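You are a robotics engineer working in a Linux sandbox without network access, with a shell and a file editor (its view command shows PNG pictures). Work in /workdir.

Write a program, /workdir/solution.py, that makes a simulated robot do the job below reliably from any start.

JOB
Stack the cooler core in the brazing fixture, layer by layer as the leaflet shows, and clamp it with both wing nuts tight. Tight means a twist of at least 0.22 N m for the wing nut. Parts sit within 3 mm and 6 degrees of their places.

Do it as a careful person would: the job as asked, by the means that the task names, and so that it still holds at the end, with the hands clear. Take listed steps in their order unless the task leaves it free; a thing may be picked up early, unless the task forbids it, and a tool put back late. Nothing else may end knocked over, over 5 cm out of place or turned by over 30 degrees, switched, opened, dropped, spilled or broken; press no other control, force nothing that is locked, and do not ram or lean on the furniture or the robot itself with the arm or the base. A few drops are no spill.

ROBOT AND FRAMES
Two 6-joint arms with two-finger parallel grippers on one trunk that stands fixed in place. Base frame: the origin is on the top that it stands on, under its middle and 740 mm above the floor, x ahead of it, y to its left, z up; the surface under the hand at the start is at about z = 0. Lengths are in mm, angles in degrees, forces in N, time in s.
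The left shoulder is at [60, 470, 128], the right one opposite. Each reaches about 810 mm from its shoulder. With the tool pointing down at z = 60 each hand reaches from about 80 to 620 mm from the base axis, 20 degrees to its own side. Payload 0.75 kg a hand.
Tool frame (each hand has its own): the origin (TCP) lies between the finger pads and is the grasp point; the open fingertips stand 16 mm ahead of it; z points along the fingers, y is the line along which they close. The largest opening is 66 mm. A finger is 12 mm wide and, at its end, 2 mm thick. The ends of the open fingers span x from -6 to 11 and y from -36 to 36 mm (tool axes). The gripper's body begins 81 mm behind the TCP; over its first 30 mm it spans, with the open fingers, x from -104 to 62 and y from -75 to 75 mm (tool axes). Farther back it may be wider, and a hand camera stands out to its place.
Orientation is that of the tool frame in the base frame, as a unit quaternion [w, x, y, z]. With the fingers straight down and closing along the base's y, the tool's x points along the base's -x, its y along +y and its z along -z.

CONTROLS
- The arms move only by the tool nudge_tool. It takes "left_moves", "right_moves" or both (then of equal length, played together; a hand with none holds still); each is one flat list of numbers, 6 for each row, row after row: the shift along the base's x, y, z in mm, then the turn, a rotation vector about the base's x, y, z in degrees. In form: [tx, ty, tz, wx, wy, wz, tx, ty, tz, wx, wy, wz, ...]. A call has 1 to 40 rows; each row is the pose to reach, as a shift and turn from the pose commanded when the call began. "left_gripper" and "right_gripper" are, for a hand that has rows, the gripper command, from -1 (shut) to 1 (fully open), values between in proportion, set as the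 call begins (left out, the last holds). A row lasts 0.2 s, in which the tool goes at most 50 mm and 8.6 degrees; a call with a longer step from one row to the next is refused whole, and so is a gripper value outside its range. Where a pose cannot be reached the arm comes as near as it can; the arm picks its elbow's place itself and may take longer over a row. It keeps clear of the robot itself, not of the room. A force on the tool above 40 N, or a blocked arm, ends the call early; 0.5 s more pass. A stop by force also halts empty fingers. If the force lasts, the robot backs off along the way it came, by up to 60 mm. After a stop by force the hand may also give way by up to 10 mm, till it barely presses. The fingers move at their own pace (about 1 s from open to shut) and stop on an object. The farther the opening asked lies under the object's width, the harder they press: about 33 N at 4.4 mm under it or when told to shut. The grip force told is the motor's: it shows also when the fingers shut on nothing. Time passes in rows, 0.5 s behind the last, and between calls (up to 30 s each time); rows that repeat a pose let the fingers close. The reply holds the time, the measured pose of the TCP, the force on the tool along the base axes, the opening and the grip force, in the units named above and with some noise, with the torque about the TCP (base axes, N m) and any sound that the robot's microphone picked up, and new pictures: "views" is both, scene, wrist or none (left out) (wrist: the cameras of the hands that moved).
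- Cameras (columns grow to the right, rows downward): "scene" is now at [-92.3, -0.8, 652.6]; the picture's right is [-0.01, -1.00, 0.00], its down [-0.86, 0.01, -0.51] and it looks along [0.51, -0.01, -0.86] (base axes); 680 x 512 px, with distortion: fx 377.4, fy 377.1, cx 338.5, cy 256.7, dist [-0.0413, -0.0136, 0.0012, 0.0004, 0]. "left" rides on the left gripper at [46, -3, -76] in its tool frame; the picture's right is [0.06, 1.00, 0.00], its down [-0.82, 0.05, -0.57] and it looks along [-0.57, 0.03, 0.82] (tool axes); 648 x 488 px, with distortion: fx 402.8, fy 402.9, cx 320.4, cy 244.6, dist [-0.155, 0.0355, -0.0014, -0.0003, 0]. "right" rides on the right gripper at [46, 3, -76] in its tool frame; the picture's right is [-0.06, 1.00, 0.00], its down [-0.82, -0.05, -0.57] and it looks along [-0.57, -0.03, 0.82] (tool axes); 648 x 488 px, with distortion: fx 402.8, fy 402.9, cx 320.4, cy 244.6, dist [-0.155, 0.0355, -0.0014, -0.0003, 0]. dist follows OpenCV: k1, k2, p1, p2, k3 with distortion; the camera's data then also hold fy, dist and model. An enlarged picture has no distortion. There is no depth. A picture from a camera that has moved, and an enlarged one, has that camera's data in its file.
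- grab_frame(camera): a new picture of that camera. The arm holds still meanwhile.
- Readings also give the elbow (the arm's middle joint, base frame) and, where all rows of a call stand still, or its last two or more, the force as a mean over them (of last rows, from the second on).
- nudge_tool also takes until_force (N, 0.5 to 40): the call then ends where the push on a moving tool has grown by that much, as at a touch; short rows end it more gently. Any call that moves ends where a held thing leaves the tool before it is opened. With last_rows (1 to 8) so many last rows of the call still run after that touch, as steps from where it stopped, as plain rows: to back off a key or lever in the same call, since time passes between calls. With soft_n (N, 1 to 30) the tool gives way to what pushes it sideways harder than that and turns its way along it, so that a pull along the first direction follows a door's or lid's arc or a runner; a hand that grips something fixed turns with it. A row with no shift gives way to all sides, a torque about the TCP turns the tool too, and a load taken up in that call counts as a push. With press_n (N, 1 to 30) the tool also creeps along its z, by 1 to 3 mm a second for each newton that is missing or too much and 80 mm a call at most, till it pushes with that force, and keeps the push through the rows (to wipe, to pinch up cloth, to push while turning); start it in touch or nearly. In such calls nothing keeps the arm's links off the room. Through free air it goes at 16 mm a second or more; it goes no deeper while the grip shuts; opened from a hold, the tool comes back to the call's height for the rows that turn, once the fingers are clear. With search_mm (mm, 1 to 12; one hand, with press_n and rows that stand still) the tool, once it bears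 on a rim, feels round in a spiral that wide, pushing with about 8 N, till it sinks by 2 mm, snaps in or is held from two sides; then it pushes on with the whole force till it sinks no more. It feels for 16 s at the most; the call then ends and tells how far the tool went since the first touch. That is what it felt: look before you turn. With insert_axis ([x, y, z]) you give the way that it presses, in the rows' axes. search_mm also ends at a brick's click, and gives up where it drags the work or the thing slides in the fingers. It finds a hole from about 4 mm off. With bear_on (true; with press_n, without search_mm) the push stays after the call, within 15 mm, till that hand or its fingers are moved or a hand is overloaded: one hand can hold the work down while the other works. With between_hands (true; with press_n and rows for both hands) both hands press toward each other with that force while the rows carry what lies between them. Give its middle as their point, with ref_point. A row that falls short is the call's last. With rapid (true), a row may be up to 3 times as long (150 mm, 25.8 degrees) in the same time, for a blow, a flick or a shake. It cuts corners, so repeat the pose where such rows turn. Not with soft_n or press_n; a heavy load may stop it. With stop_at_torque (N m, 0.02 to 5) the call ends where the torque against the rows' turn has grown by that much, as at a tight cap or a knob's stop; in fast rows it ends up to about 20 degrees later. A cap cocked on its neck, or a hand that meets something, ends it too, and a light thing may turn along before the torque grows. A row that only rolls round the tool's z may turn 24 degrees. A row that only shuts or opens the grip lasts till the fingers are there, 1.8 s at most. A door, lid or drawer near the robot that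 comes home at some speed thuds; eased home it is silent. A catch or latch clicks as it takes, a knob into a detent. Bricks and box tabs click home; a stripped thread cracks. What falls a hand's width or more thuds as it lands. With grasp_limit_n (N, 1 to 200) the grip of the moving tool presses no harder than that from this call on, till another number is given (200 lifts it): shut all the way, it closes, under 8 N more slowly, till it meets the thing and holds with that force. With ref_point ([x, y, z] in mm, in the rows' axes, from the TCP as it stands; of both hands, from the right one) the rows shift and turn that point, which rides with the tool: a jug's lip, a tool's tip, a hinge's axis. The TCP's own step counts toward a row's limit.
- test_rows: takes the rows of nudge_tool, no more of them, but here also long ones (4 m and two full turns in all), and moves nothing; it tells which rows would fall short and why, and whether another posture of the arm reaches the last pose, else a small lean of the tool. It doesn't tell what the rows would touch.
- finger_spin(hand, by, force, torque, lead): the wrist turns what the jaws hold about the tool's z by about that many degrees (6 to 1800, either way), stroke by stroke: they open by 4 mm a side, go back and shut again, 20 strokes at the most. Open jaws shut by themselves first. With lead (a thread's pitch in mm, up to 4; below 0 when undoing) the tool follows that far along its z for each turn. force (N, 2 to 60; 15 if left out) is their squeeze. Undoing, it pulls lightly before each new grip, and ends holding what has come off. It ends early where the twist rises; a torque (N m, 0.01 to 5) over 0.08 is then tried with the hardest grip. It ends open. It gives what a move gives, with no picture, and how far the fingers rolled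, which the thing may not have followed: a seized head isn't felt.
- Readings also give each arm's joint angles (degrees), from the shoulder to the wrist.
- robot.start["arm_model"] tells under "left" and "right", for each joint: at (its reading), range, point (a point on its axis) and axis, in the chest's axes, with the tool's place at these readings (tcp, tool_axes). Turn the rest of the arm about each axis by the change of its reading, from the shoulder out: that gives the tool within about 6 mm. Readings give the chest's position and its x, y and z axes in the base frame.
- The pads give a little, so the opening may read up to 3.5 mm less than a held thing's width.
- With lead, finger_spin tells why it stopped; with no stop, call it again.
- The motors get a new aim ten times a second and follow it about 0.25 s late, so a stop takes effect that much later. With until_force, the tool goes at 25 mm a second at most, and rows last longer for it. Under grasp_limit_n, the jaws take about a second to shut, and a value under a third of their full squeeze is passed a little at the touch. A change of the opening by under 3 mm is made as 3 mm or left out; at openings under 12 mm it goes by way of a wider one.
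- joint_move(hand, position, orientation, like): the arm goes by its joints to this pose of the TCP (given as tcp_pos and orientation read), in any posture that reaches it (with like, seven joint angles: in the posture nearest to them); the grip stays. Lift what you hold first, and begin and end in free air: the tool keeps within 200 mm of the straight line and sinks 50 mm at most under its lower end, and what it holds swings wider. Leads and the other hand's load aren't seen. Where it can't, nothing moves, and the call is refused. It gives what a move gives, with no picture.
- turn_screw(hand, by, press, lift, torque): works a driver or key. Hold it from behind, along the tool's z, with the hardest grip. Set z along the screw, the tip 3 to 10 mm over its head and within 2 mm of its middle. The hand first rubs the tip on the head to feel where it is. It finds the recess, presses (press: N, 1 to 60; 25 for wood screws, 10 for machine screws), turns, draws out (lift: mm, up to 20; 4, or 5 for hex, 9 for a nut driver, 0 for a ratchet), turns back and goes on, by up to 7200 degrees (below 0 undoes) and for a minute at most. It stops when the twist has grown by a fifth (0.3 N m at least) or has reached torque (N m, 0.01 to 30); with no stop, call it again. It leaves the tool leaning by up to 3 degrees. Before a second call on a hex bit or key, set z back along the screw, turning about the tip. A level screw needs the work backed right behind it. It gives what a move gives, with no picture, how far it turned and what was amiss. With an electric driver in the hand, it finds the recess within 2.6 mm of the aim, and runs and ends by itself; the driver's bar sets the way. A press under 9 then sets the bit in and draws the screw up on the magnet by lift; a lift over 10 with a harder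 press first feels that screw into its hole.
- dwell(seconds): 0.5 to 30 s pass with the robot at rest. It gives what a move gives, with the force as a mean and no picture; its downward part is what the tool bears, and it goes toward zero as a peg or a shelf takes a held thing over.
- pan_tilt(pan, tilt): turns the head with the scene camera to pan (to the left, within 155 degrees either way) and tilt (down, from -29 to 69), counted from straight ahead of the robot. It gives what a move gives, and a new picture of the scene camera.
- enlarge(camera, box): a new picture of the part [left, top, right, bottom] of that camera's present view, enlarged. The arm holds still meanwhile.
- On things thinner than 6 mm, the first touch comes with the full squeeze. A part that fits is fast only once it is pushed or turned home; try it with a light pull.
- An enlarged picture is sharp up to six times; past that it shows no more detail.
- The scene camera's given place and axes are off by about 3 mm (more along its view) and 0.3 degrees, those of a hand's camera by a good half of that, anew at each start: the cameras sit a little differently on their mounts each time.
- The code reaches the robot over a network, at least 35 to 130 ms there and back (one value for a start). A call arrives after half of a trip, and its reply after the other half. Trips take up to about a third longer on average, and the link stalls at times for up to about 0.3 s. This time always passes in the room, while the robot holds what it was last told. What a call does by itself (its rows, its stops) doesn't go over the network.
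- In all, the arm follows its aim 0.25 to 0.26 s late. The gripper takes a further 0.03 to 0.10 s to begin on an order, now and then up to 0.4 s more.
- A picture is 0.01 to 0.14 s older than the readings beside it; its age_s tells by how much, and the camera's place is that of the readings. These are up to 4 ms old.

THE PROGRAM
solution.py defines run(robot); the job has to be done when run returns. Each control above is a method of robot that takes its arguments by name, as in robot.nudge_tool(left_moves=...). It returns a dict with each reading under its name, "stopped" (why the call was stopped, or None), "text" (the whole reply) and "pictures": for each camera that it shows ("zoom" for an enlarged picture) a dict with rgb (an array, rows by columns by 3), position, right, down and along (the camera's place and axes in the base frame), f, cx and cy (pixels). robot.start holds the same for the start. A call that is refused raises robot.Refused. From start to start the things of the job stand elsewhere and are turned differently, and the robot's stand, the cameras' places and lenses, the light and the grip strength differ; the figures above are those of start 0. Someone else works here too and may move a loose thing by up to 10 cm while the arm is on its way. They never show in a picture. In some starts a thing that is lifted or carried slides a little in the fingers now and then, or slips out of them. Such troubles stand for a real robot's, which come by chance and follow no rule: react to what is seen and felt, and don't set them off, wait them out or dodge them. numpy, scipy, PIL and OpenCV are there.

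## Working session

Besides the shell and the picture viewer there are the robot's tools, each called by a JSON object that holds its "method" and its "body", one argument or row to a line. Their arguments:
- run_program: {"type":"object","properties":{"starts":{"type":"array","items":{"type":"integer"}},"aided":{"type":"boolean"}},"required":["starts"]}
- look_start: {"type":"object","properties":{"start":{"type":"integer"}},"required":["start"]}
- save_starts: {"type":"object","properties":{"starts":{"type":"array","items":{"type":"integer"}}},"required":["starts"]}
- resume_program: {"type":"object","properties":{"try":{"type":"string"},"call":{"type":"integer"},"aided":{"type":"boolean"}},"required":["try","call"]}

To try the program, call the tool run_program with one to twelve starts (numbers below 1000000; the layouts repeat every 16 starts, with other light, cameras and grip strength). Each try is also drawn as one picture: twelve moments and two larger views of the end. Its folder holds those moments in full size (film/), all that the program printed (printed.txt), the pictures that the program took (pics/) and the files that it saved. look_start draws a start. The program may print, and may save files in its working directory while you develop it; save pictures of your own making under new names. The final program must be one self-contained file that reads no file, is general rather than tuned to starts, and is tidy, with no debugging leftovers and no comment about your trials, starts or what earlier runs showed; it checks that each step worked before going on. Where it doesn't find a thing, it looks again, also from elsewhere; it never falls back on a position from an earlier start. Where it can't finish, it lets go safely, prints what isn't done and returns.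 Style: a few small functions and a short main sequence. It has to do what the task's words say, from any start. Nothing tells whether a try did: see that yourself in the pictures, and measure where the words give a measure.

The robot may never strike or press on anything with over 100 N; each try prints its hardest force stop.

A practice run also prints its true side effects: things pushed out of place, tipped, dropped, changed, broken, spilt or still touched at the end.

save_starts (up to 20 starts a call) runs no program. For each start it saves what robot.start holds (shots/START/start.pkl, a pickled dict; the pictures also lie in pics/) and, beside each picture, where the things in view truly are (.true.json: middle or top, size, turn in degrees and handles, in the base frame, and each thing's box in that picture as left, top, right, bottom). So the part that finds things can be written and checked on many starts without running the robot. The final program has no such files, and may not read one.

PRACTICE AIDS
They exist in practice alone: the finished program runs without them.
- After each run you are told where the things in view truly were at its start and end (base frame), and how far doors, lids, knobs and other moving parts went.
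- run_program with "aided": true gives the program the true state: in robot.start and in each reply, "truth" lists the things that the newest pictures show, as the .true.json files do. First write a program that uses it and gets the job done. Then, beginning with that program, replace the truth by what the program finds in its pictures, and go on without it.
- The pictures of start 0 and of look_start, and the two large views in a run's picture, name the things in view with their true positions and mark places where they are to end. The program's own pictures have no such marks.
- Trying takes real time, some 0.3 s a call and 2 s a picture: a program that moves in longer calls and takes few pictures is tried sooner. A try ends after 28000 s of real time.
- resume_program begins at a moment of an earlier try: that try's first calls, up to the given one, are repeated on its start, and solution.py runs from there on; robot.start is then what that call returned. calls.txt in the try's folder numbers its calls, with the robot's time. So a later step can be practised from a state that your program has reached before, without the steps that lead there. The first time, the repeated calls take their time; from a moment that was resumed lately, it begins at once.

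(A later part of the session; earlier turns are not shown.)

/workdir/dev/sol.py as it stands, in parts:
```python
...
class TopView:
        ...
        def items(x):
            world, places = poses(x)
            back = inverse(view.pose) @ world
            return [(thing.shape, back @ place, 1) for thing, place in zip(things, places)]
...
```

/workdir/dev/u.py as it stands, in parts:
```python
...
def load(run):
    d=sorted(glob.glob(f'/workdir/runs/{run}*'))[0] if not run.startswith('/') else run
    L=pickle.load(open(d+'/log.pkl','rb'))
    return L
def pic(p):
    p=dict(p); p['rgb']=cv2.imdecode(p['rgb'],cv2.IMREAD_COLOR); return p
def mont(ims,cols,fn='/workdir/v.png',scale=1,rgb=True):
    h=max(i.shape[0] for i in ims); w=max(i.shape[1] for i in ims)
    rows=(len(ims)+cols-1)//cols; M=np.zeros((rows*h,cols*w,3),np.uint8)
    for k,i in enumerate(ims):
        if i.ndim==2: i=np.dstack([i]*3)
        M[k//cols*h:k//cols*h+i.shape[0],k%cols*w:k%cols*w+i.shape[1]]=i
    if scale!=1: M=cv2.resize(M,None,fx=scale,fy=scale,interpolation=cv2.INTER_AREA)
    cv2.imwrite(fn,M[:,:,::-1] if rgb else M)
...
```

```bash
cd /workdir; cat src/80_nuts.py src/90_main.py; cat dev/dbg.py dev/x0.py dev/x8.py dev/t9.py dev/d.py
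```

```text
# ---------------------------------------------------------------- the wing nuts

THREAD_TOP, TIGHT = 81.0, 0.36  # mm, N m
STROKE_END, STROKE, WING_LEAD = 150, 215, 45  # a finger's edge meets a wing this far past the middle between the two
CLEAR_GAP, DRIVING_GAP = 54, 19.5


def start_nut(bench, x):
    """Lets a wing nut down over a stud's plain tip and turns it into the thread."""
    arm, entry = fetch(bench, 'wing nut', bench.fixture.pose @ flat(x, 0, THREAD_TOP, 90), 20)
    if arm.need(entry @ inverse(arm.grip))[SPIN] * arm.chain.sense > 12:
        entry = entry @ HALF_TURN
    line_up(bench, arm, raised(entry, STUD_TOP + 5 - THREAD_TOP))
    lower(arm, raised(entry, -2) @ inverse(arm.grip), 3, 4)
    arm.spin_to(min(arm.spin + 180, 165), 15)
    nut = arm.held
    nut.stacked = True
    let_go(bench, arm, 0)
    nut.pose = flat(*entry[:3, 3], yaw_of(nut.pose))


def between_wings(arm, nut, level):
    """The pose, and the wrist's angle, with the fingers midway between a nut's wings and a stroke ahead of them."""
    pose = pointing_down(*nut.pose[:2, 3], level + 5 + TIP[2], yaw_of(nut.pose) + 90)
    first, spin = STROKE_END - STROKE - 20, (arm.chain.solve(pose) - arm.errors[:6])[SPIN] * arm.chain.sense
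    start = first + (spin - first) % 180
    return pose @ flat(yaw=start - spin), start


def is_down(arm, nut, level):
    """Looks how a nut's wings stand, and tells whether it is down on the pressure bar."""
    seen, guesses = Thing(nut.kind, nut.pose), [nut.pose @ flat(yaw=yaw) for yaw in range(0, 180, 30)]
    if locate(arm.picture(), seen, spread(1, 1, 3, 0.3, 0.3, 10), guesses=guesses) is None:
        raise Trouble('a wing nut does not show on its stud')
    nut.pose = flat(*nut.pose[:2, 3], seen.pose[2, 3], yaw_of(seen.pose))
    return seen.pose[2, 3] < level + 4.5


def drive_wings(arm, nut, level, snug):
    """Pushes the wings round with the fingers' edges, in small steps once the nut is snug. Tells if it got tight."""
    tight, twists = False, [0]
    for _ in range(18):
        pose, start = between_wings(arm, nut, level)
        arm.spin_to(start, 22, **arm.jaws(CLEAR_GAP))
        arm.trim(pose, 1.6, push=0)
        snug = snug or arm.spin_to(STROKE_END, 14, stop_at_torque=0.12, **arm.jaws(DRIVING_GAP))
        while snug and not tight and arm.spin < STROKE_END + 10:
            stopped = arm.spin_to(arm.spin + 8, 2, stop_at_torque=0.25, **arm.jaws(DRIVING_GAP))
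            twists.append(arm.reply[f'{arm.hand}_torque'][2])
            tight = 'torque' in (stopped or '') or np.mean(twists[-2:]) > TIGHT
        nut.pose = flat(*nut.pose[:3, 3], yaw_of(arm.pose) + 90 + WING_LEAD)
        if tight:
            break
    arm.spin_to(arm.spin - WING_LEAD, 10, **arm.jaws(CLEAR_GAP))
    return tight


def tighten_nut(bench, x, level):
    """Screws a stud's nut down till it is tight, and sees that it then sits on the pressure bar."""
    stud = apply(bench.fixture.pose, (x, 0, level))
    nut = min((t for t in bench.stack() if t.kind == 'wing nut'), key=lambda t: np.linalg.norm(t.pose[:3, 3] - stud))
    arm = min(bench.arms, key=lambda arm: arm.stretch(nut.pose @ DOWN))
    pose, _ = between_wings(arm, nut, level)
    approach(bench, arm, raised(pose, LOOK_HEIGHT))
    lower(arm, raised(pose, LOOK_HEIGHT), 25, 6, **arm.jaws(CLEAR_GAP))
    lower(arm, pose)
    if not drive_wings(arm, nut, level, snug=is_down(arm, nut, level)):
        raise Trouble('a wing nut does not get tight')
    if not is_down(arm, nut, level):
        raise Trouble('a wing nut is stuck above the pressure bar')
    rise(bench, arm, STUD_TOP + 40)


# ---------------------------------------------------------------- the job

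def recover(bench):
    """Draws both hands back, lays down what one still holds, and maps the table anew."""
    for arm in bench.arms:
        if arm.held and arm.gap < 3:
            arm.held = None
        if arm.held is None:
            arm.set_gap(arm.gap + 11 if arm.gap > 3 else 0)
        if arm.pose[2, 3] < TRAVEL_HEIGHT - 10 or arm.halted:
            rise(bench, arm, STUD_TOP + 25)
        if arm.held:
            set_down(bench, arm, arm.held.home)
    bench.survey()


def persist(bench, step, *details):
    """Tries a step till it works, with a new look at the table after each failure."""
    for left in range(3, -1, -1):
        try:
            return step(bench, *details)
        except Trouble as trouble:
            if not left:
                raise
            print(f'Trying again: {trouble}.')
            recover(bench)


def job():
    """The steps in their order, each with its name."""
    yield 'sort the plates', sort_plates
    level = BASE_TOP
    for number, layer in enumerate(LAYERS, 1):
        for count, (kind, way) in enumerate(layer):
            yield f'lay a {kind} in layer {number}', stack_part, kind, way, level, layer is NARROW and count > 0
        level += SIZES[kind][2]
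    for name, x in (('right', STUD_X), ('left', -STUD_X)):
        yield f'put the {name} wing nut on', start_nut, x
        yield f'tighten the {name} wing nut', tighten_nut, x, level
    yield 'check the right wing nut again', tighten_nut, STUD_X, level


def run(robot):
    steps, bench = list(job()), None
    try:
        bench = Bench(robot)
        while steps:
            persist(bench, *steps[0][1:])
            steps.pop(0)
        for arm in bench.arms:
            arm.park()
        print('The core is stacked and both wing nuts are tight.')
    except Trouble as trouble:
        print(f'Giving up: {trouble}. Not done: {"; ".join(step[0] for step in steps)}.')
import pickle as _pk, time as _tm, traceback as _tb, sys as _sys
np.set_printoptions(precision=1,suppress=True,linewidth=200)
_LOG=[]; _N=[0]; _B=[None]; _OUT=[]
def _p(*a):
    _OUT.append(' '.join(map(str,a)))
    with open('trace.txt','a') as f: f.write(_OUT[-1]+'\n')
def _strip(r):
    r=dict(r)
    if 'pictures' in r: r['pictures']={c:{k:(cv2.imencode('.jpg',v,[1,97,cv2.IMWRITE_JPEG_SAMPLING_FACTOR,cv2.IMWRITE_JPEG_SAMPLING_FACTOR_444])[1] if k=='rgb' else v) for k,v in p.items()} for c,p in r['pictures'].items()}
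    return r
class _Rec:
    def __init__(s,robot): s.r=robot; s.start=robot.start; s.Refused=robot.Refused; _LOG.append(('start',{},_strip(robot.start),{}))
    def __getattr__(s,n):
        def f(**k):
            try: r=getattr(s.r,n)(**k)
            except s.Refused as e: _LOG.append((n,k,{'refused':str(e)},{})); _p('REFUSED',n,e); raise
            _LOG.append((n,k,_strip(r),{}))
            extra=[l for l in r.get('text','').split('\n') if l and 'joints allow' not in l and not l.startswith(('time','left_','right_','chest','head pan','pictures','Pictures')) and n not in('enlarge','grab_frame','pan_tilt')]
            if r.get('stopped') or extra: _p('  @%d'%(len(_LOG)-1),n,'stopped:',r.get('stopped'),'|'.join(extra)[:300])
            return r
        return f
def _draw(view,scene,x,spacing=6):
    im=view.image.copy(); im=np.clip(255*(im/255)**.7,0,255); im[view.open==0]*=(1,.8,.8); im=im.astype(np.uint8)
    p,n,_,o=expected_edges(view,scene,x,spacing)
    if len(p):
        e,c=view.nearest_edges(p,n,2)
        for u,ee,cc in zip(p,e,c): cv2.circle(im,tuple(np.round(u*16).astype(int)),11,(0,255,0) if abs(ee)<1.2 and cc>.4 else (255,0,0),-1,cv2.LINE_AA,4)
    return im
_fit0=Fit.__init__
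def _fit(self,shots,prior,*a,**k):
    _fit0(self,shots,prior,*a,**k)
    f=_sys._getframe(1); who=f.f_code.co_name
    if who in('sharpen','level') or (who=='fitted' and f.f_back.f_locals.get('guesses') and self.quality()<.6): return
    if who=='fitted': f=f.f_back; who=f.f_back.f_code.co_name+('/head' if shots[0][0].size[0]>660 else '/hand')+' '+f.f_locals['thing'].kind
    _N[0]+=1
    _p('  fit %d @%d %s q %.2f/%d s %.2f x'%(_N[0],len(_LOG)-1,who,self.quality(),len(self.owner),self.support([0,1])),self.x)
    cv2.imwrite('fit%03d.jpg'%_N[0],np.hstack([cv2.resize(_draw(v,s,self.x),(648,488)) for v,s in shots])[:,:,::-1],[1,85])
Fit.__init__=_fit
def _traced(owner,name,before=None,after=None):
    fn=globals()[name] if owner is None else getattr(owner,name)
    def g(*a,**k):
        if before: before(*a,**k)
        r=fn(*a,**k)
        if after: after(r,*a,**k)
        return r
    if owner is None: globals()[name]=g
    else: setattr(owner,name,g)
def _at(): return '@%d t%.0f'%(len(_LOG)-1,[l[2]['time'] for l in _LOG if 'time' in l[2]][-1])
def _save(b,tag):
    D=dict(things=[dict(t.__dict__) for t in b.things],arms=[{k:(b.things.index(v) if k=='held' and v is not None else v) for k,v in a.__dict__.items() if k not in('robot','chain','reply')} for a in b.arms],
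      rest={k:v for k,v in b.__dict__.items() if k not in('things','arms','head','fixture','unknown','room','robot')},unknown=b.unknown.astype(np.uint8),room=np.minimum(b.room,255).astype(np.uint8),corr=b.head.correction,whole={k:v for k,v in b.head.whole.__dict__.items() if k not in('image','open')},start=_LOG[0][2])
    import zlib; open('state_%s_%d.z'%(tag,len(_LOG)-1),'wb').write(zlib.compress(_pk.dumps(D),1))
def _restore(robot,D):
    from types import SimpleNamespace as NS
    b=Bench.__new__(Bench); b.__dict__.update(D['rest']); b.robot=robot; b.things=[]
    for d in D['things']: t=Thing(d['kind'],d['pose']); t.__dict__.update(d); b.things.append(t)
    b.fixture=[t for t in b.things if t.kind=='fixture'][0]; b.unknown=D['unknown'].astype(np.float32); b.room=D['room'].astype(np.float32); b.arms=[]
    for d in D['arms']:
        a=Arm.__new__(Arm); a.__dict__.update(d); a.robot=robot; a.chain=Chain(D['start']['arm_model'][a.hand],D['start']['chest position']); a.held=None if a.held is None else b.things[a.held]; b.arms.append(a)
    b.head=Head.__new__(Head); b.head.robot=robot; b.head.correction=D['corr']; b.head.whole=View.__new__(View); b.head.whole.__dict__.update(D['whole']); _B[0]=b
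    return b
def _tip(arm,goal): return row_between(goal@frame(TIP),arm.pose@frame(TIP))
_traced(Bench,'survey',lambda b,*a:_B.__setitem__(0,b),lambda r,b,*a:_p('survey',_at(),'missing',missing(b.things)))
_traced(None,'stack_part',lambda b,kind,*a,**k:(_p('==',kind,_at()),_save(b,kind.replace(' ',''))))
_traced(None,'take',lambda b,arm,t,h:_p(' take',arm.hand,t.kind,t.pose[:3,3],'yaw %.0f hold'%yaw_of(t.pose),(h.pose@frame(TIP))[:3,3],'lean %.0f'%np.degrees(np.arccos(-h.pose[2,2])),_at()),lambda r,b,arm,t,h:_p(' took gap',arm.gap,'force',arm.reply[arm.hand+'_grasp_force'],_at()))
_traced(None,'look_at',None,lambda r,b,arm,t,h:_p('  top %.1f'%(r.pose[2,3]+r.size[2])))
_traced(None,'lower',None,lambda r,arm,goal,*a,**k:_p('  lower z%.0f'%(goal@frame(TIP))[2,3],_tip(arm,goal),'@%d'%(len(_LOG)-1)))
_traced(Arm,'trim',None,lambda r,arm,goal,*a,**k:_p('  trim z%.0f'%(goal@frame(TIP))[2,3],_tip(arm,goal),'@%d'%(len(_LOG)-1)))
def _tr(b): _p('TROUBLE',_at(),_sys.exc_info()[1]); _save(b,'trouble')
_traced(None,'recover',_tr)
_traced(None,'start_nut',lambda b,*a,**k:(_p('== nut',_at()),_save(b,'nut')))
_traced(None,'tighten_nut',lambda b,*a,**k:(_p('== tighten',_at()),_save(b,'tighten')))
_traced(None,'is_down',None,lambda r,arm,nut,l:_p('  nut z %.1f'%nut.pose[2,3]))
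_traced(None,'in_place',None,lambda r,*a:_p('  in_place',r))
def _st(r,arm,spin,pace,**k):
    if pace<20: _p('  spin %.0f/%.0f Tz %.2f gap %.1f'%(arm.spin,spin,arm.reply[arm.hand+'_torque'][2],arm.gap),arm.pose[:3,3],'@%d'%(len(_LOG)-1))
_traced(Arm,'spin_to',None,_st)
def _wrap(fn):
    def run(robot):
        t=_tm.time()
        try: fn(_Rec(robot))
        except Exception: _p(_tb.format_exc()); print(_tb.format_exc()[-600:])
        finally:
            _pk.dump(_LOG,open('log.pkl','wb')); print('calls',len(_LOG),'real %.0f s'%(_tm.time()-t))
            if _B[0] is not None: _save(_B[0],'end')
    return run
def _load(f):
    import zlib,glob
    return _pk.loads(zlib.decompress(open(glob.glob('/workdir/runs/'+f)[0],'rb').read()))
run=_wrap(run)
def _exp(robot):
    bench=_restore(robot,_load('016_start7/state_end_*.z'))
    for a in bench.arms: a.read(robot.start)
    for step in list(job())[-5:]: persist(bench,*step[1:])
    for arm in bench.arms: arm.park()
run=_wrap(_exp)
from d import *
import sol,os
def bench_of(i):
    L=load('00%d_start%d'%(4 if i<8 else 5,i)); b=Bench.__new__(Bench); b.arms=[Arm(Fake(L),h) for h in('left','right')]
    fn='/workdir/dev/cache%d.pkl'%i
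    if not os.path.exists(fn):
        V,tr=tiles(i); top=TopView(V); th=take_stock(top,[]); pickle.dump(([(t.kind,t.pose) for t in th],top.tallest_unknown().astype(np.uint8)),open(fn,'wb'))
    th,u=pickle.load(open(fn,'rb')); b.things=[Thing(*t) for t in th]; b.unknown=grown(u.astype(np.float32),2)
    pl=sorted([t for t in b.things if t.kind in ON_RACK],key=lambda t:t.pose[0,3])
    for t,k in zip(pl,(0,1,1,0)): t.kind=ON_RACK[k]
    b.room=cv2.distanceTransform((np.maximum(b.unknown,b.heights())<100).astype(np.uint8),cv2.DIST_L2,5)
    b.fixture=[t for t in b.things if t.kind=='fixture'][0]
    return b
if __name__=='__main__':
  for i in map(int,sys.argv[1:]):
    b=bench_of(i); out=[]; t0=time.time()
    def take(bench,arm,thing,hold):
        arm.held=thing; h=hold.pose@frame(TIP); lean=np.degrees(np.arccos(-h[2,2]))
        e=b.effort(arm,hold,thing.pose,30,b.heights(thing)); out.append('X' if hold.width!=thing.size[1] else 'ROLL' if abs(h[2,1])>.01 else '')
        out.append('%s%s:%s%s%s'%(thing.kind[0],thing.kind.split()[-1][0],arm.hand[0].upper(),'' if abs(lean)+abs(h[0,3])<.1 or thing.kind=='wing nut' and abs(lean)<.1 else '(%.0f°,%.0f)'%(lean,h[0,3]),'' if e<1.5 else '[%.1f@%d,%d]'%(e,*thing.pose[:2,3]))); arm.hold=hold
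    def set_down(bench,arm,spot): arm.held.pose=spot; out.append('->%d,%d'%tuple(spot[:2,3]))
    sol.take=take; sol.set_down=set_down
    if b.fixture.pose[0,1]<0: b.fixture.pose=b.fixture.pose@HALF_TURN
    level=12
    steps=[]
    for layer in LAYERS:
        for kind,way in layer: steps.append((kind,way[0],level))
        level+=SIZES[kind][2]
    steps+=[('wing nut',(s*STUD_X,0,0),level) for s in(1,-1)]
    for kind,(x,y,_),level in steps:
        try:
            arm,end=fetch(b,kind,b.fixture.pose@flat(x,y,level+4),STUD_TOP+1-level); arm.held.stacked=True
            e=b.effort(arm,arm.hold,end,STUD_TOP+1-level,b.heights(arm.held))
            if e>1.5: out[-1]+='{%.1f}'%e
        except Trouble as t: out.append('!!'+str(t))
    print(i,b.fixture.pose[:2,3].round(),missing(b.things),'%.0fs'%(time.time()-t0),' '.join(o for o in out if len(o)>4 and '(5°,0)' not in o or o in ('X','ROLL') or '[' in o or '{' in o),flush=True)
import numpy as np, cv2, pickle, glob, sys, time
from u import load,pic,mont,plot
from sol import *
import sol
def draw(view,scene,x,scale=1,spacing=5,box=None):
    im=view.image.copy(); im[view.open==0]*=(1,.7,.7); im=np.clip(im*min(2.0,max(1,110/im.mean())),0,255).astype(np.uint8)
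    im=cv2.resize(im,None,fx=scale,fy=scale,interpolation=cv2.INTER_CUBIC)
    p,n,_,o=expected_edges(view,scene,x,spacing)
    if len(p):
        e,c=view.nearest_edges(p,n,2)
        for u,ee,cc in zip(p,e,c): cv2.circle(im,tuple(np.round(((u+.5)*scale-.5)*16).astype(int)),11,(0,255,0) if abs(ee)<1.2 and cc>.4 else (255,0,0),-1,cv2.LINE_AA,4)
    if box is not None: im=im[int(box[1]*scale):int(box[3]*scale),int(box[0]*scale):int(box[2]*scale)]
    return im
def tiles(i):
    L=load('00%d_start%d'%(4 if i<8 else 5,i))
    return [View(pic(r['pictures']['zoom'])) for n,k,r,c in L if n=='enlarge'],[r['truth'] for n,k,r,c in L if n=='pan_tilt'][0]
NAMES={'thick side plate':'thick plate','thin parting sheet':'thin sheet'}
def true_things(tr):
    out=[]
    for t in tr:
        k=NAMES.get(t['name'],t['name'])
        if k in SIZES: out.append(Thing(k,flat(*t['centre'][:2],t['foot_top_z'][0],t['yaw']+(90 if k=='wing nut' else 0))))
    return out
class Fake:
    def __init__(s,L): s.start=dict(L[0][2]); s.start['pictures']={k:pic(v) for k,v in s.start['pictures'].items()}
def trace(L,hand):
    """(index, name, time, aim, joints, reply, kwargs) for each move of a hand"""
    a=Arm(Fake(L),hand); cmd=a.chain.pose(a.joints); out=[]; aim=a.joints
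    for i,(n,k,r,_) in enumerate(L):
        if 'refused' in r or hand+'_tcp_pos' not in r: continue
        if n=='joint_move' and k['hand']==hand: cmd=frame(k['position']); cmd[:3,:3]=Rotation.from_quat(np.roll(k['orientation'],-1)).as_matrix()
        elif hand+'_moves' in k:
            row=np.array(k[hand+'_moves'][-6:]); c=frame(turn=row[3:])@cmd; c[:3,3]=cmd[:3,3]+row[:3]; cmd=c
        elif n!='dwell': continue
        a.read(r); aim=a.chain.solve(cmd,a.joints); out.append((i,n,r['time'],aim,a.joints,r,k))
    return out
```

```bash
cd /workdir; cat dev/m.py dev/u.py dev/e9.py dev/cases.py dev/e11.py; ls runs
```

```text
import sys,glob
from u import *
d=sorted(glob.glob('/workdir/runs/%s*'%sys.argv[1]))[0]
ims=[]
for a in sys.argv[2:]:
    if a[0]=='p':
        f=glob.glob(d+'/pics/%03d_*.png'%int(a[1:]))[0]; im=cv2.imread(f); ims.append(cv2.resize(np.clip(255*(im/255)**.7,0,255).astype(np.uint8),(648,488)))
    else: ims.append(cv2.imread(d+'/fit%03d.jpg'%int(a)))
mont(ims,min(len(ims),2 if len(ims)<5 else 3),rgb=False,scale=1 if len(ims)<5 else .75)
import numpy as np, cv2, pickle, glob, sys
from scipy.spatial.transform import Rotation as Rot
np.set_printoptions(precision=2,suppress=True,linewidth=200)
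def load(run):
    d=sorted(glob.glob(f'/workdir/runs/{run}*'))[0] if not run.startswith('/') else run
    L=pickle.load(open(d+'/log.pkl','rb'))
    return L
def pic(p):
    p=dict(p); p['rgb']=cv2.imdecode(p['rgb'],cv2.IMREAD_COLOR); return p
def mont(ims,cols,fn='/workdir/v.png',scale=1,rgb=True):
    h=max(i.shape[0] for i in ims); w=max(i.shape[1] for i in ims)
    rows=(len(ims)+cols-1)//cols; M=np.zeros((rows*h,cols*w,3),np.uint8)
    for k,i in enumerate(ims):
        if i.ndim==2: i=np.dstack([i]*3)
        M[k//cols*h:k//cols*h+i.shape[0],k%cols*w:k%cols*w+i.shape[1]]=i
    if scale!=1: M=cv2.resize(M,None,fx=scale,fy=scale,interpolation=cv2.INTER_AREA)
    cv2.imwrite(fn,M[:,:,::-1] if rgb else M)
def plot(panels,fn='/workdir/v.png',W=1200,H=200):
    M=np.full((H*len(panels),W,3),255,np.uint8); cols=[(200,0,0),(0,120,255),(0,160,0),(160,0,160),(0,0,0)]
    for k,ys in enumerate(panels):
        lo=min(np.min(y) for y in ys); hi=max(np.max(y) for y in ys)+1e-9
        for y,c in zip(ys,cols):
            P=np.c_[60+np.arange(len(y))*(W-70)/max(1,len(y)-1),k*H+H-12-(np.array(y)-lo)/(hi-lo)*(H-24)].astype(np.int32)
            cv2.polylines(M,[P],False,c,1,cv2.LINE_AA)
            for p in P: cv2.circle(M,tuple(p),2,c,-1)
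        cv2.putText(M,'%.2f'%hi,(0,k*H+16),0,.45,(0,0,0)); cv2.putText(M,'%.2f'%lo,(0,k*H+H-8),0,.45,(0,0,0)); cv2.line(M,(0,k*H),(W,k*H),(0,0,0))
    cv2.imwrite(fn,M)
from d import *
import zlib
def state(run,tag):
    f=sorted(glob.glob('/workdir/runs/%s*/state_%s*.z'%(run,tag)),key=lambda f:int(f.split('_')[-1][:-2]))[0]
    return pickle.loads(zlib.decompress(open(f,'rb').read()))
if __name__=='__main__':
  ims=[]
  for run in('011_start7','011_start0'):
    L=load(run); D=state(run,'thick')
    Z=[View(pic(r['pictures']['zoom'])) for n,k,r,_ in L if n=='enlarge'][:10]
    for v in Z: v.pose=D['corr']@v.pose
    top=TopView(Z[:6])
    for v in Z[6:]:
        t=min([t for t in D['things'] if t['kind'] in ON_RACK],key=lambda t:np.linalg.norm(v.pixels(apply(inverse(v.pose),t['pose'][:3,3]))-(340,256)))
        place=(*t['pose'][:2,3],yaw_of(t['pose'])); out=[]
        for k in ON_RACK:
            u=Thing(k,top.settle(k,place)); out.append(sharpen([v],u))
            if run[-1]=='7': ims.append(draw(v,lambda x:[(u.shape,inverse(v.pose)@u.pose,1)],np.zeros(1),spacing=9)[130:380])
        print(run,np.round(place),t['kind'],out)
  mont(ims,2)
from d import *
from e9 import state
import re
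def cases(runs,want):
  for run in runs:
    L=load(run); D=state(run,'end'); F=[t for t in D['things'] if t['kind']=='fixture'][0]['pose']; arms={}
    for h,d in zip(('left','right'),D['arms']):
        a=arms[h]=Arm(Fake(L),h); a.errors=d['errors']
    for line in open(glob.glob('/workdir/runs/%s/trace.txt'%run)[0]):
        m=re.match(r' take (\w+) (\w+ \w+) \[(.*?)\] yaw (\S+) hold \[(.*?)\] lean (\d+)',line)
        if m: hand,kind=m[1],m[2]; P=flat(*map(float,m[3].split()),float(m[4])); lean=int(m[6]); off=float(m[5].split()[0]); a=arms[hand]; D['took']=1
        m=re.match(r'  fit (\d+) @(\d+) (\w+)/(\w+) (\w+ \w+) q (\S+)/',line)
        if not m or 'took' not in D or not want(m[3],m[5]): continue
        i=int(m[2])
        for n,k,r,_ in L[i:0:-1]:
            if 'left_tcp_pos' in r and n not in('grab_frame','enlarge'): a.read(r); break
        class R:
            def grab_frame(s,camera): return {'pictures':{camera:pic(L[i][2]['pictures'][camera])}}
        a.robot=R()
        if m[4]=='hand': v=a.picture()
        else: v=View(pic(L[i][2]['pictures']['zoom'])); v.pose=D['corr']@v.pose; a.hide_in(v)
        base=min((a.pose@inverse(Hold(kind,off,s*lean).pose) for s in(1,-1)),key=lambda p:-p[2,2])
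        if m[3]=='look_at': base=P
        yield run,int(m[1]),m[3],kind,v,base,float(m[6])
from d import *
L=load(sys.argv[1]); a,b=int(sys.argv[2]),int(sys.argv[3])
for i in range(a,min(b+1,len(L))):
    n,k,r,_=L[i]
    for h in('left','right'):
        if h+'_moves' in k:
            R=np.array(k[h+'_moves']).reshape(-1,6)
            print(i,h[0],len(R),'last',R[-1],'| pos',r[h+'_tcp_pos'],'F',r[h+'_wrist_force'],'T',r[h+'_torque'],'gap',r[h+'_finger_gap'],r[h+'_grasp_force'],r['stopped'] or '')
    if n!='nudge_tool': print(i,n,k if n!='joint_move' else '')
002_start0
003_start0
004_start0
004_start1
004_start2
004_start3
004_start4
004_start5
004_start6
004_start7
005_start10
005_start11
005_start12
005_start13
005_start14
005_start15
005_start8
005_start9
006_start0
007_start0
008_start16
008_start21
009_start3
010_start3
010_start4
011_start0
011_start7
012_start0
012_start7
013_start7
014_start7
015_start7
016_start0
016_start7
017_start7
018_start7
019_start7
020_start7
021_start7
022_start7
023_start7
024_start7
025_start7
026_start7
027_start7
028_start32
028_start33
028_start34
028_start35
028_start36
028_start37
```

View /workdir/start0/pics/000_scene.png

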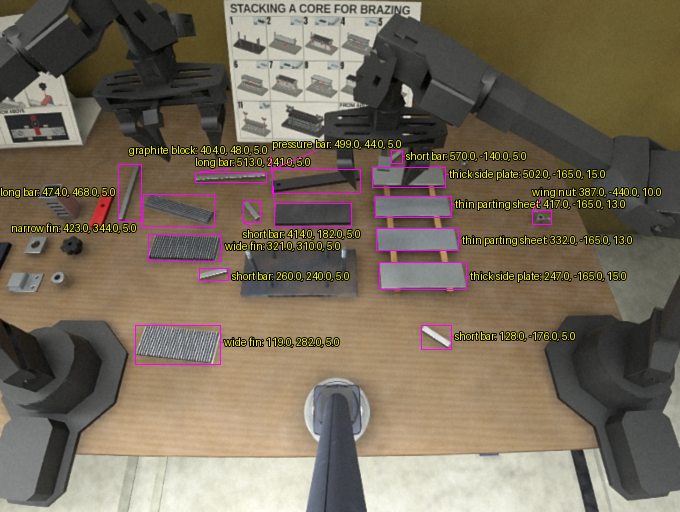

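```bash
cd /workdir; for i in 32 33 34 35 36 37; do echo "--- $i"; cat runs/028_start$i/printed.txt | cut -c1-220; done; ls runs/028_start32 | head -20; sed -n 1,90p runs/028_start33/trace.txt | cut -c1-150
```

```text
--- 32
Trying again: the short bar is not where it was.
Trying again: the short bar is not where it was.
Trying again: the long bar is not where it was.
Trying again: the right arm does not reach [170. -10. 140.].
Trying again: the right arm does not reach [170.  -9. 140.].
Trying again: the right arm does not reach [170.  -9. 140.].
Trying again: the left arm was stopped: stopped in row 6 (left hand): the arm was blocked; the commanded pose is now the measured one.
Giving up: the left arm was stopped: stopped in row 4 (left hand): the force on the tool passed its limit at 40 N (the readings are from after the stop); the commanded pose is now the measured one. Not done: lay a pressu
calls 676 real 1215 s
--- 33
Trying again: the right arm was stopped: stopped in row 6 (right hand): the held thing left the tool; the commanded pose is now the measured one.
Giving up: the right hand met something 5 mm too early. Not done: lay a thin sheet in layer 5; lay a short bar in layer 6; lay a wide fin in layer 6; lay a short bar in layer 6; lay a thick plate in layer 7; lay a graphi
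calls 341 real 683 s
--- 34
Trying again: the wide fin does not come to rest over its place.
Trying again: the wide fin does not come to rest over its place.
Trying again: the wide fin does not come to rest over its place.
Giving up: the wide fin does not come to rest over its place. Not done: lay a wide fin in layer 2; lay a short bar in layer 2; lay a thin sheet in layer 3; lay a long bar in layer 4; lay a narrow fin in layer 4; lay a lo
calls 311 real 557 s
--- 35
Trying again: the short bar is not where it was.
Trying again: the narrow fin does not come to rest over its place.
Trying again: the narrow fin does not come to rest over its place.
Trying again: the narrow fin does not come to rest over its place.
Giving up: the narrow fin does not come to rest over its place. Not done: lay a narrow fin in layer 4; lay a long bar in layer 4; lay a thin sheet in layer 5; lay a short bar in layer 6; lay a wide fin in layer 6; lay a 
calls 455 real 782 s
--- 36
Trying again: the short bar does not lie in its place.
Trying again: the left hand met something 5 mm too early.
Trying again: the left hand met something 5 mm too early.
Giving up: the left hand met something 5 mm too early. Not done: lay a short bar in layer 2; lay a wide fin in layer 2; lay a short bar in layer 2; lay a thin sheet in layer 3; lay a long bar in layer 4; lay a narrow fin
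calls 249 real 501 s
--- 37
Trying again: the long bar is not where it was.
Trying again: the narrow fin does not come to rest over its place.
Trying again: the narrow fin does not come to rest over its place.
Trying again: the long bar does not lie in its place.
Trying again: no long bar is to be seen.
Trying again: no long bar is to be seen.
Giving up: no long bar is to be seen. Not done: lay a long bar in layer 4; lay a thin sheet in layer 5; lay a short bar in layer 6; lay a wide fin in layer 6; lay a short bar in layer 6; lay a thick plate in layer 7; lay
calls 480 real 866 s
calls.txt
film
film.png
fit001.jpg
fit002.jpg
fit003.jpg
fit004.jpg
fit005.jpg
fit006.jpg
fit007.jpg
fit008.jpg
fit009.jpg
fit010.jpg
fit011.jpg
fit012.jpg
fit013.jpg
fit014.jpg
fit015.jpg
fit016.jpg
fit017.jpg
  fit 1 @3 find_mount q 0.87/167 s 0.76 x [-2.9 -0.5 -0.1  0.   0.  -0.1]
  fit 2 @6 find_mount q 0.90/160 s 0.83 x [ 1.7  0.1 -2.2  0.   0.  -0. ]
survey @13 t17 missing []
  fit 3 @14 check_fixture/head fixture q 0.86/669 s 0.79 x [ 0.  -0.1 -0.2 -0.   0.   0. ]
  fit 4 @17 take_bearings q 0.96/574 s 0.93 x [1.3 7.6 6.2 0.4 3.8 5.5]
  fit 5 @20 take_bearings q 0.98/302 s 0.97 x [ 1.5  0.2  0.1 -0.   0.1 -0. ]
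  fit 6 @23 take_bearings q 0.89/436 s 0.87 x [-0.5  0.1  1.  -0.1  0.  -0. ]
  fit 7 @25 take_bearings q 0.91/410 s 0.72 x [ 0.3 -0.4  0.3  0.1  0.  -0.1]
  fit 8 @27 take_bearings q 0.97/410 s 0.95 x [-0.4 -0.3 -0.2  0.1 -0.1  0. ]
  fit 9 @30 take_bearings q 0.92/262 s 0.88 x [-0.2  0.2 -0.1 -0.  -0.  -0. ]
  fit 10 @35 take_bearings q 0.97/445 s 0.95 x [-5.9 -4.  -5.4  1.2 -0.5  5.2]
  fit 11 @38 take_bearings q 0.82/190 s 0.82 x [ 1.7  1.   1.3 -0.1  0.3  0.2]
  fit 12 @41 take_bearings q 0.93/408 s 0.85 x [-1.4  0.8 -0.5 -0.2  0.   0.1]
  fit 13 @43 take_bearings q 0.93/398 s 0.88 x [ 0.6 -0.3 -0.6  0.  -0.  -0. ]
  fit 14 @45 take_bearings q 0.86/273 s 0.86 x [-0.2  0.3  0.2 -0.2 -0.   0. ]
  fit 15 @48 take_bearings q 0.70/157 s 0.56 x [ 0.3  0.3  0.  -0.   0.  -0. ]
  fit 16 @53 take_bearings q 0.96/343 s 0.84 x [-0.3 -0.6  0.   0.  -0.   0. ]
  lower z39 [-1.3 -0.1  0.8 -0.   0.  -0. ] @54
  fit 17 @55 look_at/hand thin sheet q 1.00/134 s 0.98 x [ 2.   1.7  2.5  0.  -0.  -0. ]
  top 16.0
  fit 18 @58 take_bearings q 0.90/415 s 0.82 x [ 0.   1.1  0.5 -0.1 -0.   0.1]
  lower z40 [-0.1  0.   0.2 -0.   0.1  0. ] @59
  fit 19 @60 look_at/hand thick plate q 1.00/128 s 0.99 x [-1.6 -0.1 -0.1  0.   0.   0.3]
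  top 16.9
  fit 20 @63 take_bearings q 0.93/488 s 0.90 x [-0.2  0.2  0.1 -0.   0.   0. ]
  lower z40 [-0.   0.8  0.8  0.1  0.1  0.2] @64
  fit 21 @65 look_at/hand thick plate q 1.00/124 s 0.99 x [-2.2 -2.4 -3.4 -0.   0.   0. ]
  top 13.6
  fit 22 @68 take_bearings q 0.91/460 s 0.86 x [ 0.   0.2  0.4  0.  -0.   0. ]
  lower z39 [-0.7 -0.8 -0.6 -0.2  0.  -0.1] @69
  fit 23 @70 look_at/hand thin sheet q 1.00/131 s 0.99 x [-1.  -0.3  0.3 -0.  -0.   0. ]
  top 13.8
== thick plate @71 t163
 take right thick plate [ 201.4 -214.1   12. ] yaw 90 hold [ 0.  0. -2.] lean 0 @71 t163
  fit 24 @73 take_bearings q 0.93/558 s 0.70 x [ 0.  -0.1 -0.3  0.  -0.   0. ]
  lower z40 [ 0.7 -0.1 -0.4 -0.1 -0.2  0.1] @74
  fit 25 @75 look_at/hand thick plate q 1.00/129 s 0.99 x [ 0.3 -0.2 -0.8  0.  -0.  -0. ]
  top 16.2
  lower z9 [ 0.3  1.   0.1  0.  -0.1 -0.1] @77
  trim z9 [ 0.2  0.9  0.2  0.  -0.1 -0.1] @78
 took gap 53.2 force 33.2 @81 t182
  fit 26 @85 check_grip/hand thick plate q 0.99/144 s 0.98 x [-1.1 -0.1 -0.1 -0.  -0.4  0.1]
  trim z98 [-0.6 -0.7 -0.  -0.3  0.2  0.1] @90
  fit 27 @91 check_grip/hand thick plate q 0.98/146 s 0.97 x [-0.   0.   0.  -0.1  0.  -0. ]
  fit 28 @92 check_aim/head thick plate q 0.90/125 s 0.74 x [-0.1  1.2  0.5 -0.2  0.2 -0.1]
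  trim z98 [ 0.2 -0.2  0.3 -0.2  0.4 -0.1] @92
  lower z13 [ 0.8 -0.5 -0.5  0.1 -0.2 -0.2] @94
  lower z13 [ 0.6 -0.7 -0.5 -0.  -0.1 -0.2] @95
  fit 29 @99 in_place/head thick plate q 1.00/170 s 0.99 x [ 0.  -0.2 -0.7 -0.3 -0.1 -0.2]
  in_place True
== short bar @99 t216
 take right short bar [404.1 -61.6   0. ] yaw 101 hold [0.  0.  1.5] lean 0 @99 t216
  fit 30 @103 take_bearings q 0.87/492 s 0.85 x [ 0.   0.3  0.7 -0.  -0.   0. ]
  lower z32 [-0.4 -0.8 -1.5 -0.1 -0.1  0.1] @104
  fit 31 @105 look_at/hand short bar q 0.85/89 s 0.69 x [-0.7 -0.2 -0.5  0.  -0.  -0.2]
  top 9.5
  lower z1 [-0.4 -0.4 -0.5 -0.1  0.1 -0. ] @107
  trim z1 [-0.4 -0.4 -0.5 -0.1  0.1 -0. ] @107
 took gap 52.8 force 22.6 @110 t242
  fit 32 @114 check_grip/hand short bar q 0.84/80 s 0.04 x [-0.4 -0.  -0.4 -0.1 -1.7  0.3]
  trim z100 [-0.1 -0.2  1.2 -0.2  0.2 -0.1] @119
  fit 33 @120 check_grip/hand short bar q 0.83/80 s 0.00 x [ 0.1  0.  -0.2 -0.   0.1  0. ]
  fit 34 @120 check_aim/hand fixture q 0.90/141 s 0.81 x [-0.3 -0.6 -0.2  0.   0.  -0. ]
  trim z100 [ 0.1 -0.2  1.  -0.   0.4  0.4] @121
  lower z22 [ 0.4 -0.1 -0.4 -0.   0.1 -0.3] @122
  trim z22 [ 0.4 -0.1 -0.4 -0.   0.1 -0.3] @122
  lower z19 [ 0.5  0.5 -0.6  0.1 -0.2 -0. ] @123
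  fit 35 @127 in_place/head short bar q 0.71/68 s 0.67 x [-0.7  0.2  0.   0.1 -0.1 -1.1]
  in_place True
== wide fin @127 t277
 take left wide fin [149.9 271.6   0. ] yaw 9 hold [0.  0.  1.5] lean 0 @127 t277
  fit 36 @132 take_bearings q 0.87/174 s 0.72 x [ 0.4 -0.2  0.4  0.1  0.1  0.1]
  lower z32 [ 0.  -0.4 -0.8  0.2  0.3 -0. ] @133
  fit 37 @134 look_at/hand wide fin q 0.80/116 s 0.74 x [-2.  -0.2  1.6  0.  -0.  -0.3]
  top 11.6
  lower z3 [ 0.5 -0.3  1.3 -0.2 -0.1 -0.2] @136
  trim z3 [ 0.5 -0.3  1.3 -0.2 -0.1 -0.2] @136
 took gap 53.6 force 9.8 @139 t305
  fit 38 @142 check_grip/hand wide fin q 0.66/125 s 0.57 x [ 0.3 -0.   0.1 -0.1  0.4 -0.2]
  trim z101 [-0.4 -0.2 -0.3  0.4  0.1 -0.2] @144
  fit 39 @145 check_grip/hand wide fin q 0.71/126 s 0.61 x [-0.8 -0.1 -0.2 -0.   0.5 -0.1]
  fit 40 @146 check_aim/head wide fin q 0.61/104 s 0.48 x [-0.7  0.2  0.5 -0.  -0.2  0. ]
  trim z101 [-0.3 -0.   0.1  0.8 -0.1  0.2] @147
  fit 41 @148 check_grip/hand wide fin q 0.69/125 s 0.58 x [-0.7  0.9 -0.5 -0.   0.3 -0.1]
  fit 42 @149 check_aim/head wide fin q 0.55/104 s 0.45 x [-1.   0.5  0.6 -0.  -0.2  0. ]
  trim z101 [-0.  -0.1 -0.   0.7 -0.2 -0. ] @151
  lower z21 [-1.2  0.5 -0.9  0.2  0.2 -0.2] @152
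  trim z21 [-1.1  0.5 -0.8  0.1  0.1 -0.2] @154
  lower z20 [-1.2  2.2  1.7  0.3  0.2 -0.3] @155
  fit 43 @159 in_place/head wide fin q 0.72/156 s 0.73 x [ 1.1 -2.1 -0.4  0.4  0.1 -0.1]
```

```bash
cd /workdir; grep -n -B9 -A4 TROUBLE runs/028_start33/trace.txt | cut -c1-170 | tail -62; grep -n -B6 -A3 "does not reach" runs/028_start32/trace.txt | cut -c1-170 | head -24; ls runs/028_start33/pics | tail -12;  ls runs/028_start37/pics | tail -22
```

```text
198-== thin sheet @319 t660
199- take right thin sheet [ 372.2 -216.    12. ] yaw 90 hold [ 0.  0. -3.] lean 0 @319 t660
200-  fit 80 @325 take_bearings q 0.83/598 s 0.80 x [ 0.2 -0.2  0.3 -0.  -0.   0. ]
201-  lower z39 [ 0.4  1.6 -0.1  0.  -0.1 -0.1] @326
202-  fit 81 @327 look_at/hand thin sheet q 1.00/130 s 0.99 x [ 0.1  0.1  0.2 -0.  -0.  -0. ]
203-  top 13.7
204-  lower z9 [-0.2  0.3  0.3  0.1 -0.  -0.3] @329
205-  trim z9 [-0.2  0.3  0.3  0.1 -0.  -0.3] @329
206-  @332 nudge_tool stopped: stopped in row 6 (right hand): the held thing left the tool; the commanded pose is now the measured one stopped in row 6 (right hand): the 
207:TROUBLE @332 t689 the right arm was stopped: stopped in row 6 (right hand): the held thing left the tool; the commanded pose is now the measured one
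208-  lower z39 [ 0.1  1.4  1.5  0.  -0.  -0.1] @337
272-  lower z34 [-0.6  0.5 -6.3 -0.3  0.6  0.2] @458
273-  fit 101 @459 look_at/hand short bar q 0.51/59 s 0.51 x [-0.6  1.2  0.  -0.  -0.  -0.5]
274-  top 10.0
275-  lower z4 [ 0.  -0.2 -0.5 -0.2 -0.1  0.1] @461
276-  trim z4 [ 0.  -0.2 -0.5 -0.2 -0.1  0.1] @461
277- took gap 9.0 force 22.4 @464 t911
278:TROUBLE @464 t911 the right arm does not reach [170. -10. 140.]
279-  lower z33 [-0.3  1.6  4.6  0.2 -0.1  0.3] @467
280-  lower z3 [-0.4  0.3  1.9 -0.  -0.4  0.3] @468
281-survey @480 t935 missing []
--
285-  lower z34 [-0.8 -0.1 -0.8 -0.1  0.4  0.1] @484
286-  fit 103 @485 look_at/hand short bar q 0.52/56 s 0.52 x [-0.5 -0.3  0.  -0.  -0.   0.8]
287-  top 10.0
288-  lower z4 [-1.4  0.2  0.7  0.   0.1  0.2] @487
289-  trim z4 [-0.3 -0.1 -0.4 -0.  -0.6  0.3] @489
290- took gap 9.0 force 23.2 @492 t965
291:TROUBLE @492 t965 the right arm does not reach [170.  -9. 140.]
292-  lower z36 [-0.9 -0.4 -6.2 -0.2  0.6  0.2] @496
293-  lower z6 [-0.8  0.5 -2.2 -0.1  0.3  0.4] @499
294-survey @511 t994 missing []
--
298-  lower z34 [-0.3  0.3 -1.3  0.2  0.1 -0.1] @515
299-  fit 105 @516 look_at/hand short bar q 0.51/55 s 0.51 x [-0.3 -0.3 -0.   0.  -0.   0.5]
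351_zoom.json
351_zoom.png
353_left.json
353_left.png
354_zoom.json
354_zoom.png
364_zoom.json
364_zoom.png
370_right.json
370_right.png
372_right.json
372_right.png
516_zoom.json
516_zoom.png
517_zoom.json
517_zoom.png
518_zoom.json
518_zoom.png
519_zoom.json
519_zoom.png
520_zoom.json
520_zoom.png
524_zoom.json
524_zoom.png
525_zoom.json
525_zoom.png
526_zoom.json
526_zoom.png
527_zoom.json
527_zoom.png
528_zoom.json
528_zoom.png
529_zoom.json
529_zoom.png
```

```bash
cd /workdir/dev; python3 e11.py 028_start33 326 341 | cut -c1-220; python3 - <<'E'
from d import *
ims=[]
for run,ks in(('028_start33',None),):
    L=load(run)
    P=[(i,c,pic(p)) for i,l in enumerate(L) for c,p in l[2].get('pictures',{}).items()]
    print([(i,c) for i,c,p in P][-6:])
ims=[cv2.imread(f) for f in sorted(glob.glob('/workdir/runs/028_start33/film/*'))[-2:]]
print(sorted(glob.glob('/workdir/runs/028_start33/film/*')))
mont(ims,2,rgb=False)
E
```

```text
326 r 10 last [  1.33   2.95 -85.02   0.24   0.03   0.5 ] | pos [367.6, -203.3, 54.0] F [-0.9, 0.0, -1.2] T [0.11, -0.1, -0.03] gap 64.4 0.2 
327 grab_frame {'camera': 'right'}
328 r 5 last [  0.04   0.36 -11.76   0.03   0.02   0.06] | pos [368.4, -202.8, 43.5] F [0.9, -0.1, -0.2] T [0.03, -0.09, 0.02] gap 64.4 0.1 
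329 r 8 last [ -0.64  -0.11 -18.48  -0.07   0.17   0.07] | pos [366.7, -204.3, 24.7] F [-1.1, -0.8, -0.4] T [0.04, 0.01, 0.0] gap 64.4 0.0 
330 r 2 last [0. 0. 0. 0. 0. 0.] | pos [366.7, -204.2, 24.8] F [0.8, 0.9, 1.0] T [-0.15, 0.13, 0.01] gap 53.6 9.5 
331 r 8 last [-0.2  -0.19 30.48  0.11 -0.15 -0.44] | pos [366.5, -204.0, 53.3] F [-1.0, -0.7, -2.0] T [0.1, -0.15, 0.02] gap 53.6 10.3 
332 r 10 last [-1.49 -1.51 85.46 -0.11 -0.02 -0.52] | pos [365.9, -205.4, 132.5] F [-2.3, -1.6, -0.8] T [0.12, -0.13, 0.02] gap 34.8 0.0 stopped in row 6 (right hand): the held thing left the tool; the commanded pose is 
333 l 2 last [0. 0. 0. 0. 0. 0.] | pos [227.9, 506.4, 260.5] F [-0.5, -2.2, -0.8] T [0.04, 0.04, 0.03] gap 30.8 0.0 
334 r 5 last [-0.44  0.47  6.12  0.03  0.12 -0.02] | pos [365.4, -205.4, 135.1] F [-0.1, -0.9, -1.6] T [0.01, -0.08, 0.02] gap 0.0 0.2 
335 joint_move 
336 r 5 last [ 1.9   0.34  0.09 -0.21 -0.07  0.09] | pos [367.4, -205.7, 139.2] F [0.3, -0.2, -1.2] T [0.08, -0.09, 0.02] gap 0.0 0.2 
337 r 10 last [  1.23   2.26 -84.71   0.16   0.07   0.51] | pos [367.3, -203.1, 56.0] F [-1.8, -1.7, -0.8] T [0.0, 0.04, -0.04] gap 0.0 1.0 
338 r 11 last [  0.32   0.78 -29.95   0.08   0.06   0.16] | pos [367.9, -202.3, 29.3] F [1.5, 1.7, 8.1] T [-0.26, 0.19, 0.0] gap 0.0 0.6 
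339 r 6 last [ 0.  0.  0. -0.  0. -0.] | pos [368.1, -202.2, 29.3] F [0.0, 0.2, 5.8] T [-0.06, 0.11, -0.05] gap 0.0 0.3 
340 r 6 last [ 0. -0. -0.  0.  0.  0.] | pos [368.1, -202.3, 29.4] F [-1.6, -2.1, 3.4] T [0.09, -0.13, 0.02] gap 0.0 0.3 
[(307, 'zoom'), (309, 'left'), (310, 'zoom'), (319, 'zoom'), (325, 'right'), (327, 'right')]
['/workdir/runs/028_start33/film/00_0s.png', '/workdir/runs/028_start33/film/01_36s.png', '/workdir/runs/028_start33/film/02_61s.png', '/workdir/runs/028_start33/film/03_104s.png', '/workdir/runs/028_start33/film/04_139s.png', '/workdir/runs/028_start33/film/05_175s.png', '/workdir/runs/028_start33/film/06_221s.png', '/workdir/runs/028_start33/film/07_275s.png', '/workdir/runs/028_start33/film/08_344s.png', '/workdir/runs/028_start33/film/09_479s.png', '/workdir/runs/028_start33/film/10_594s.png', '/workdir/runs/028_start33/film/11_704s.png']
```

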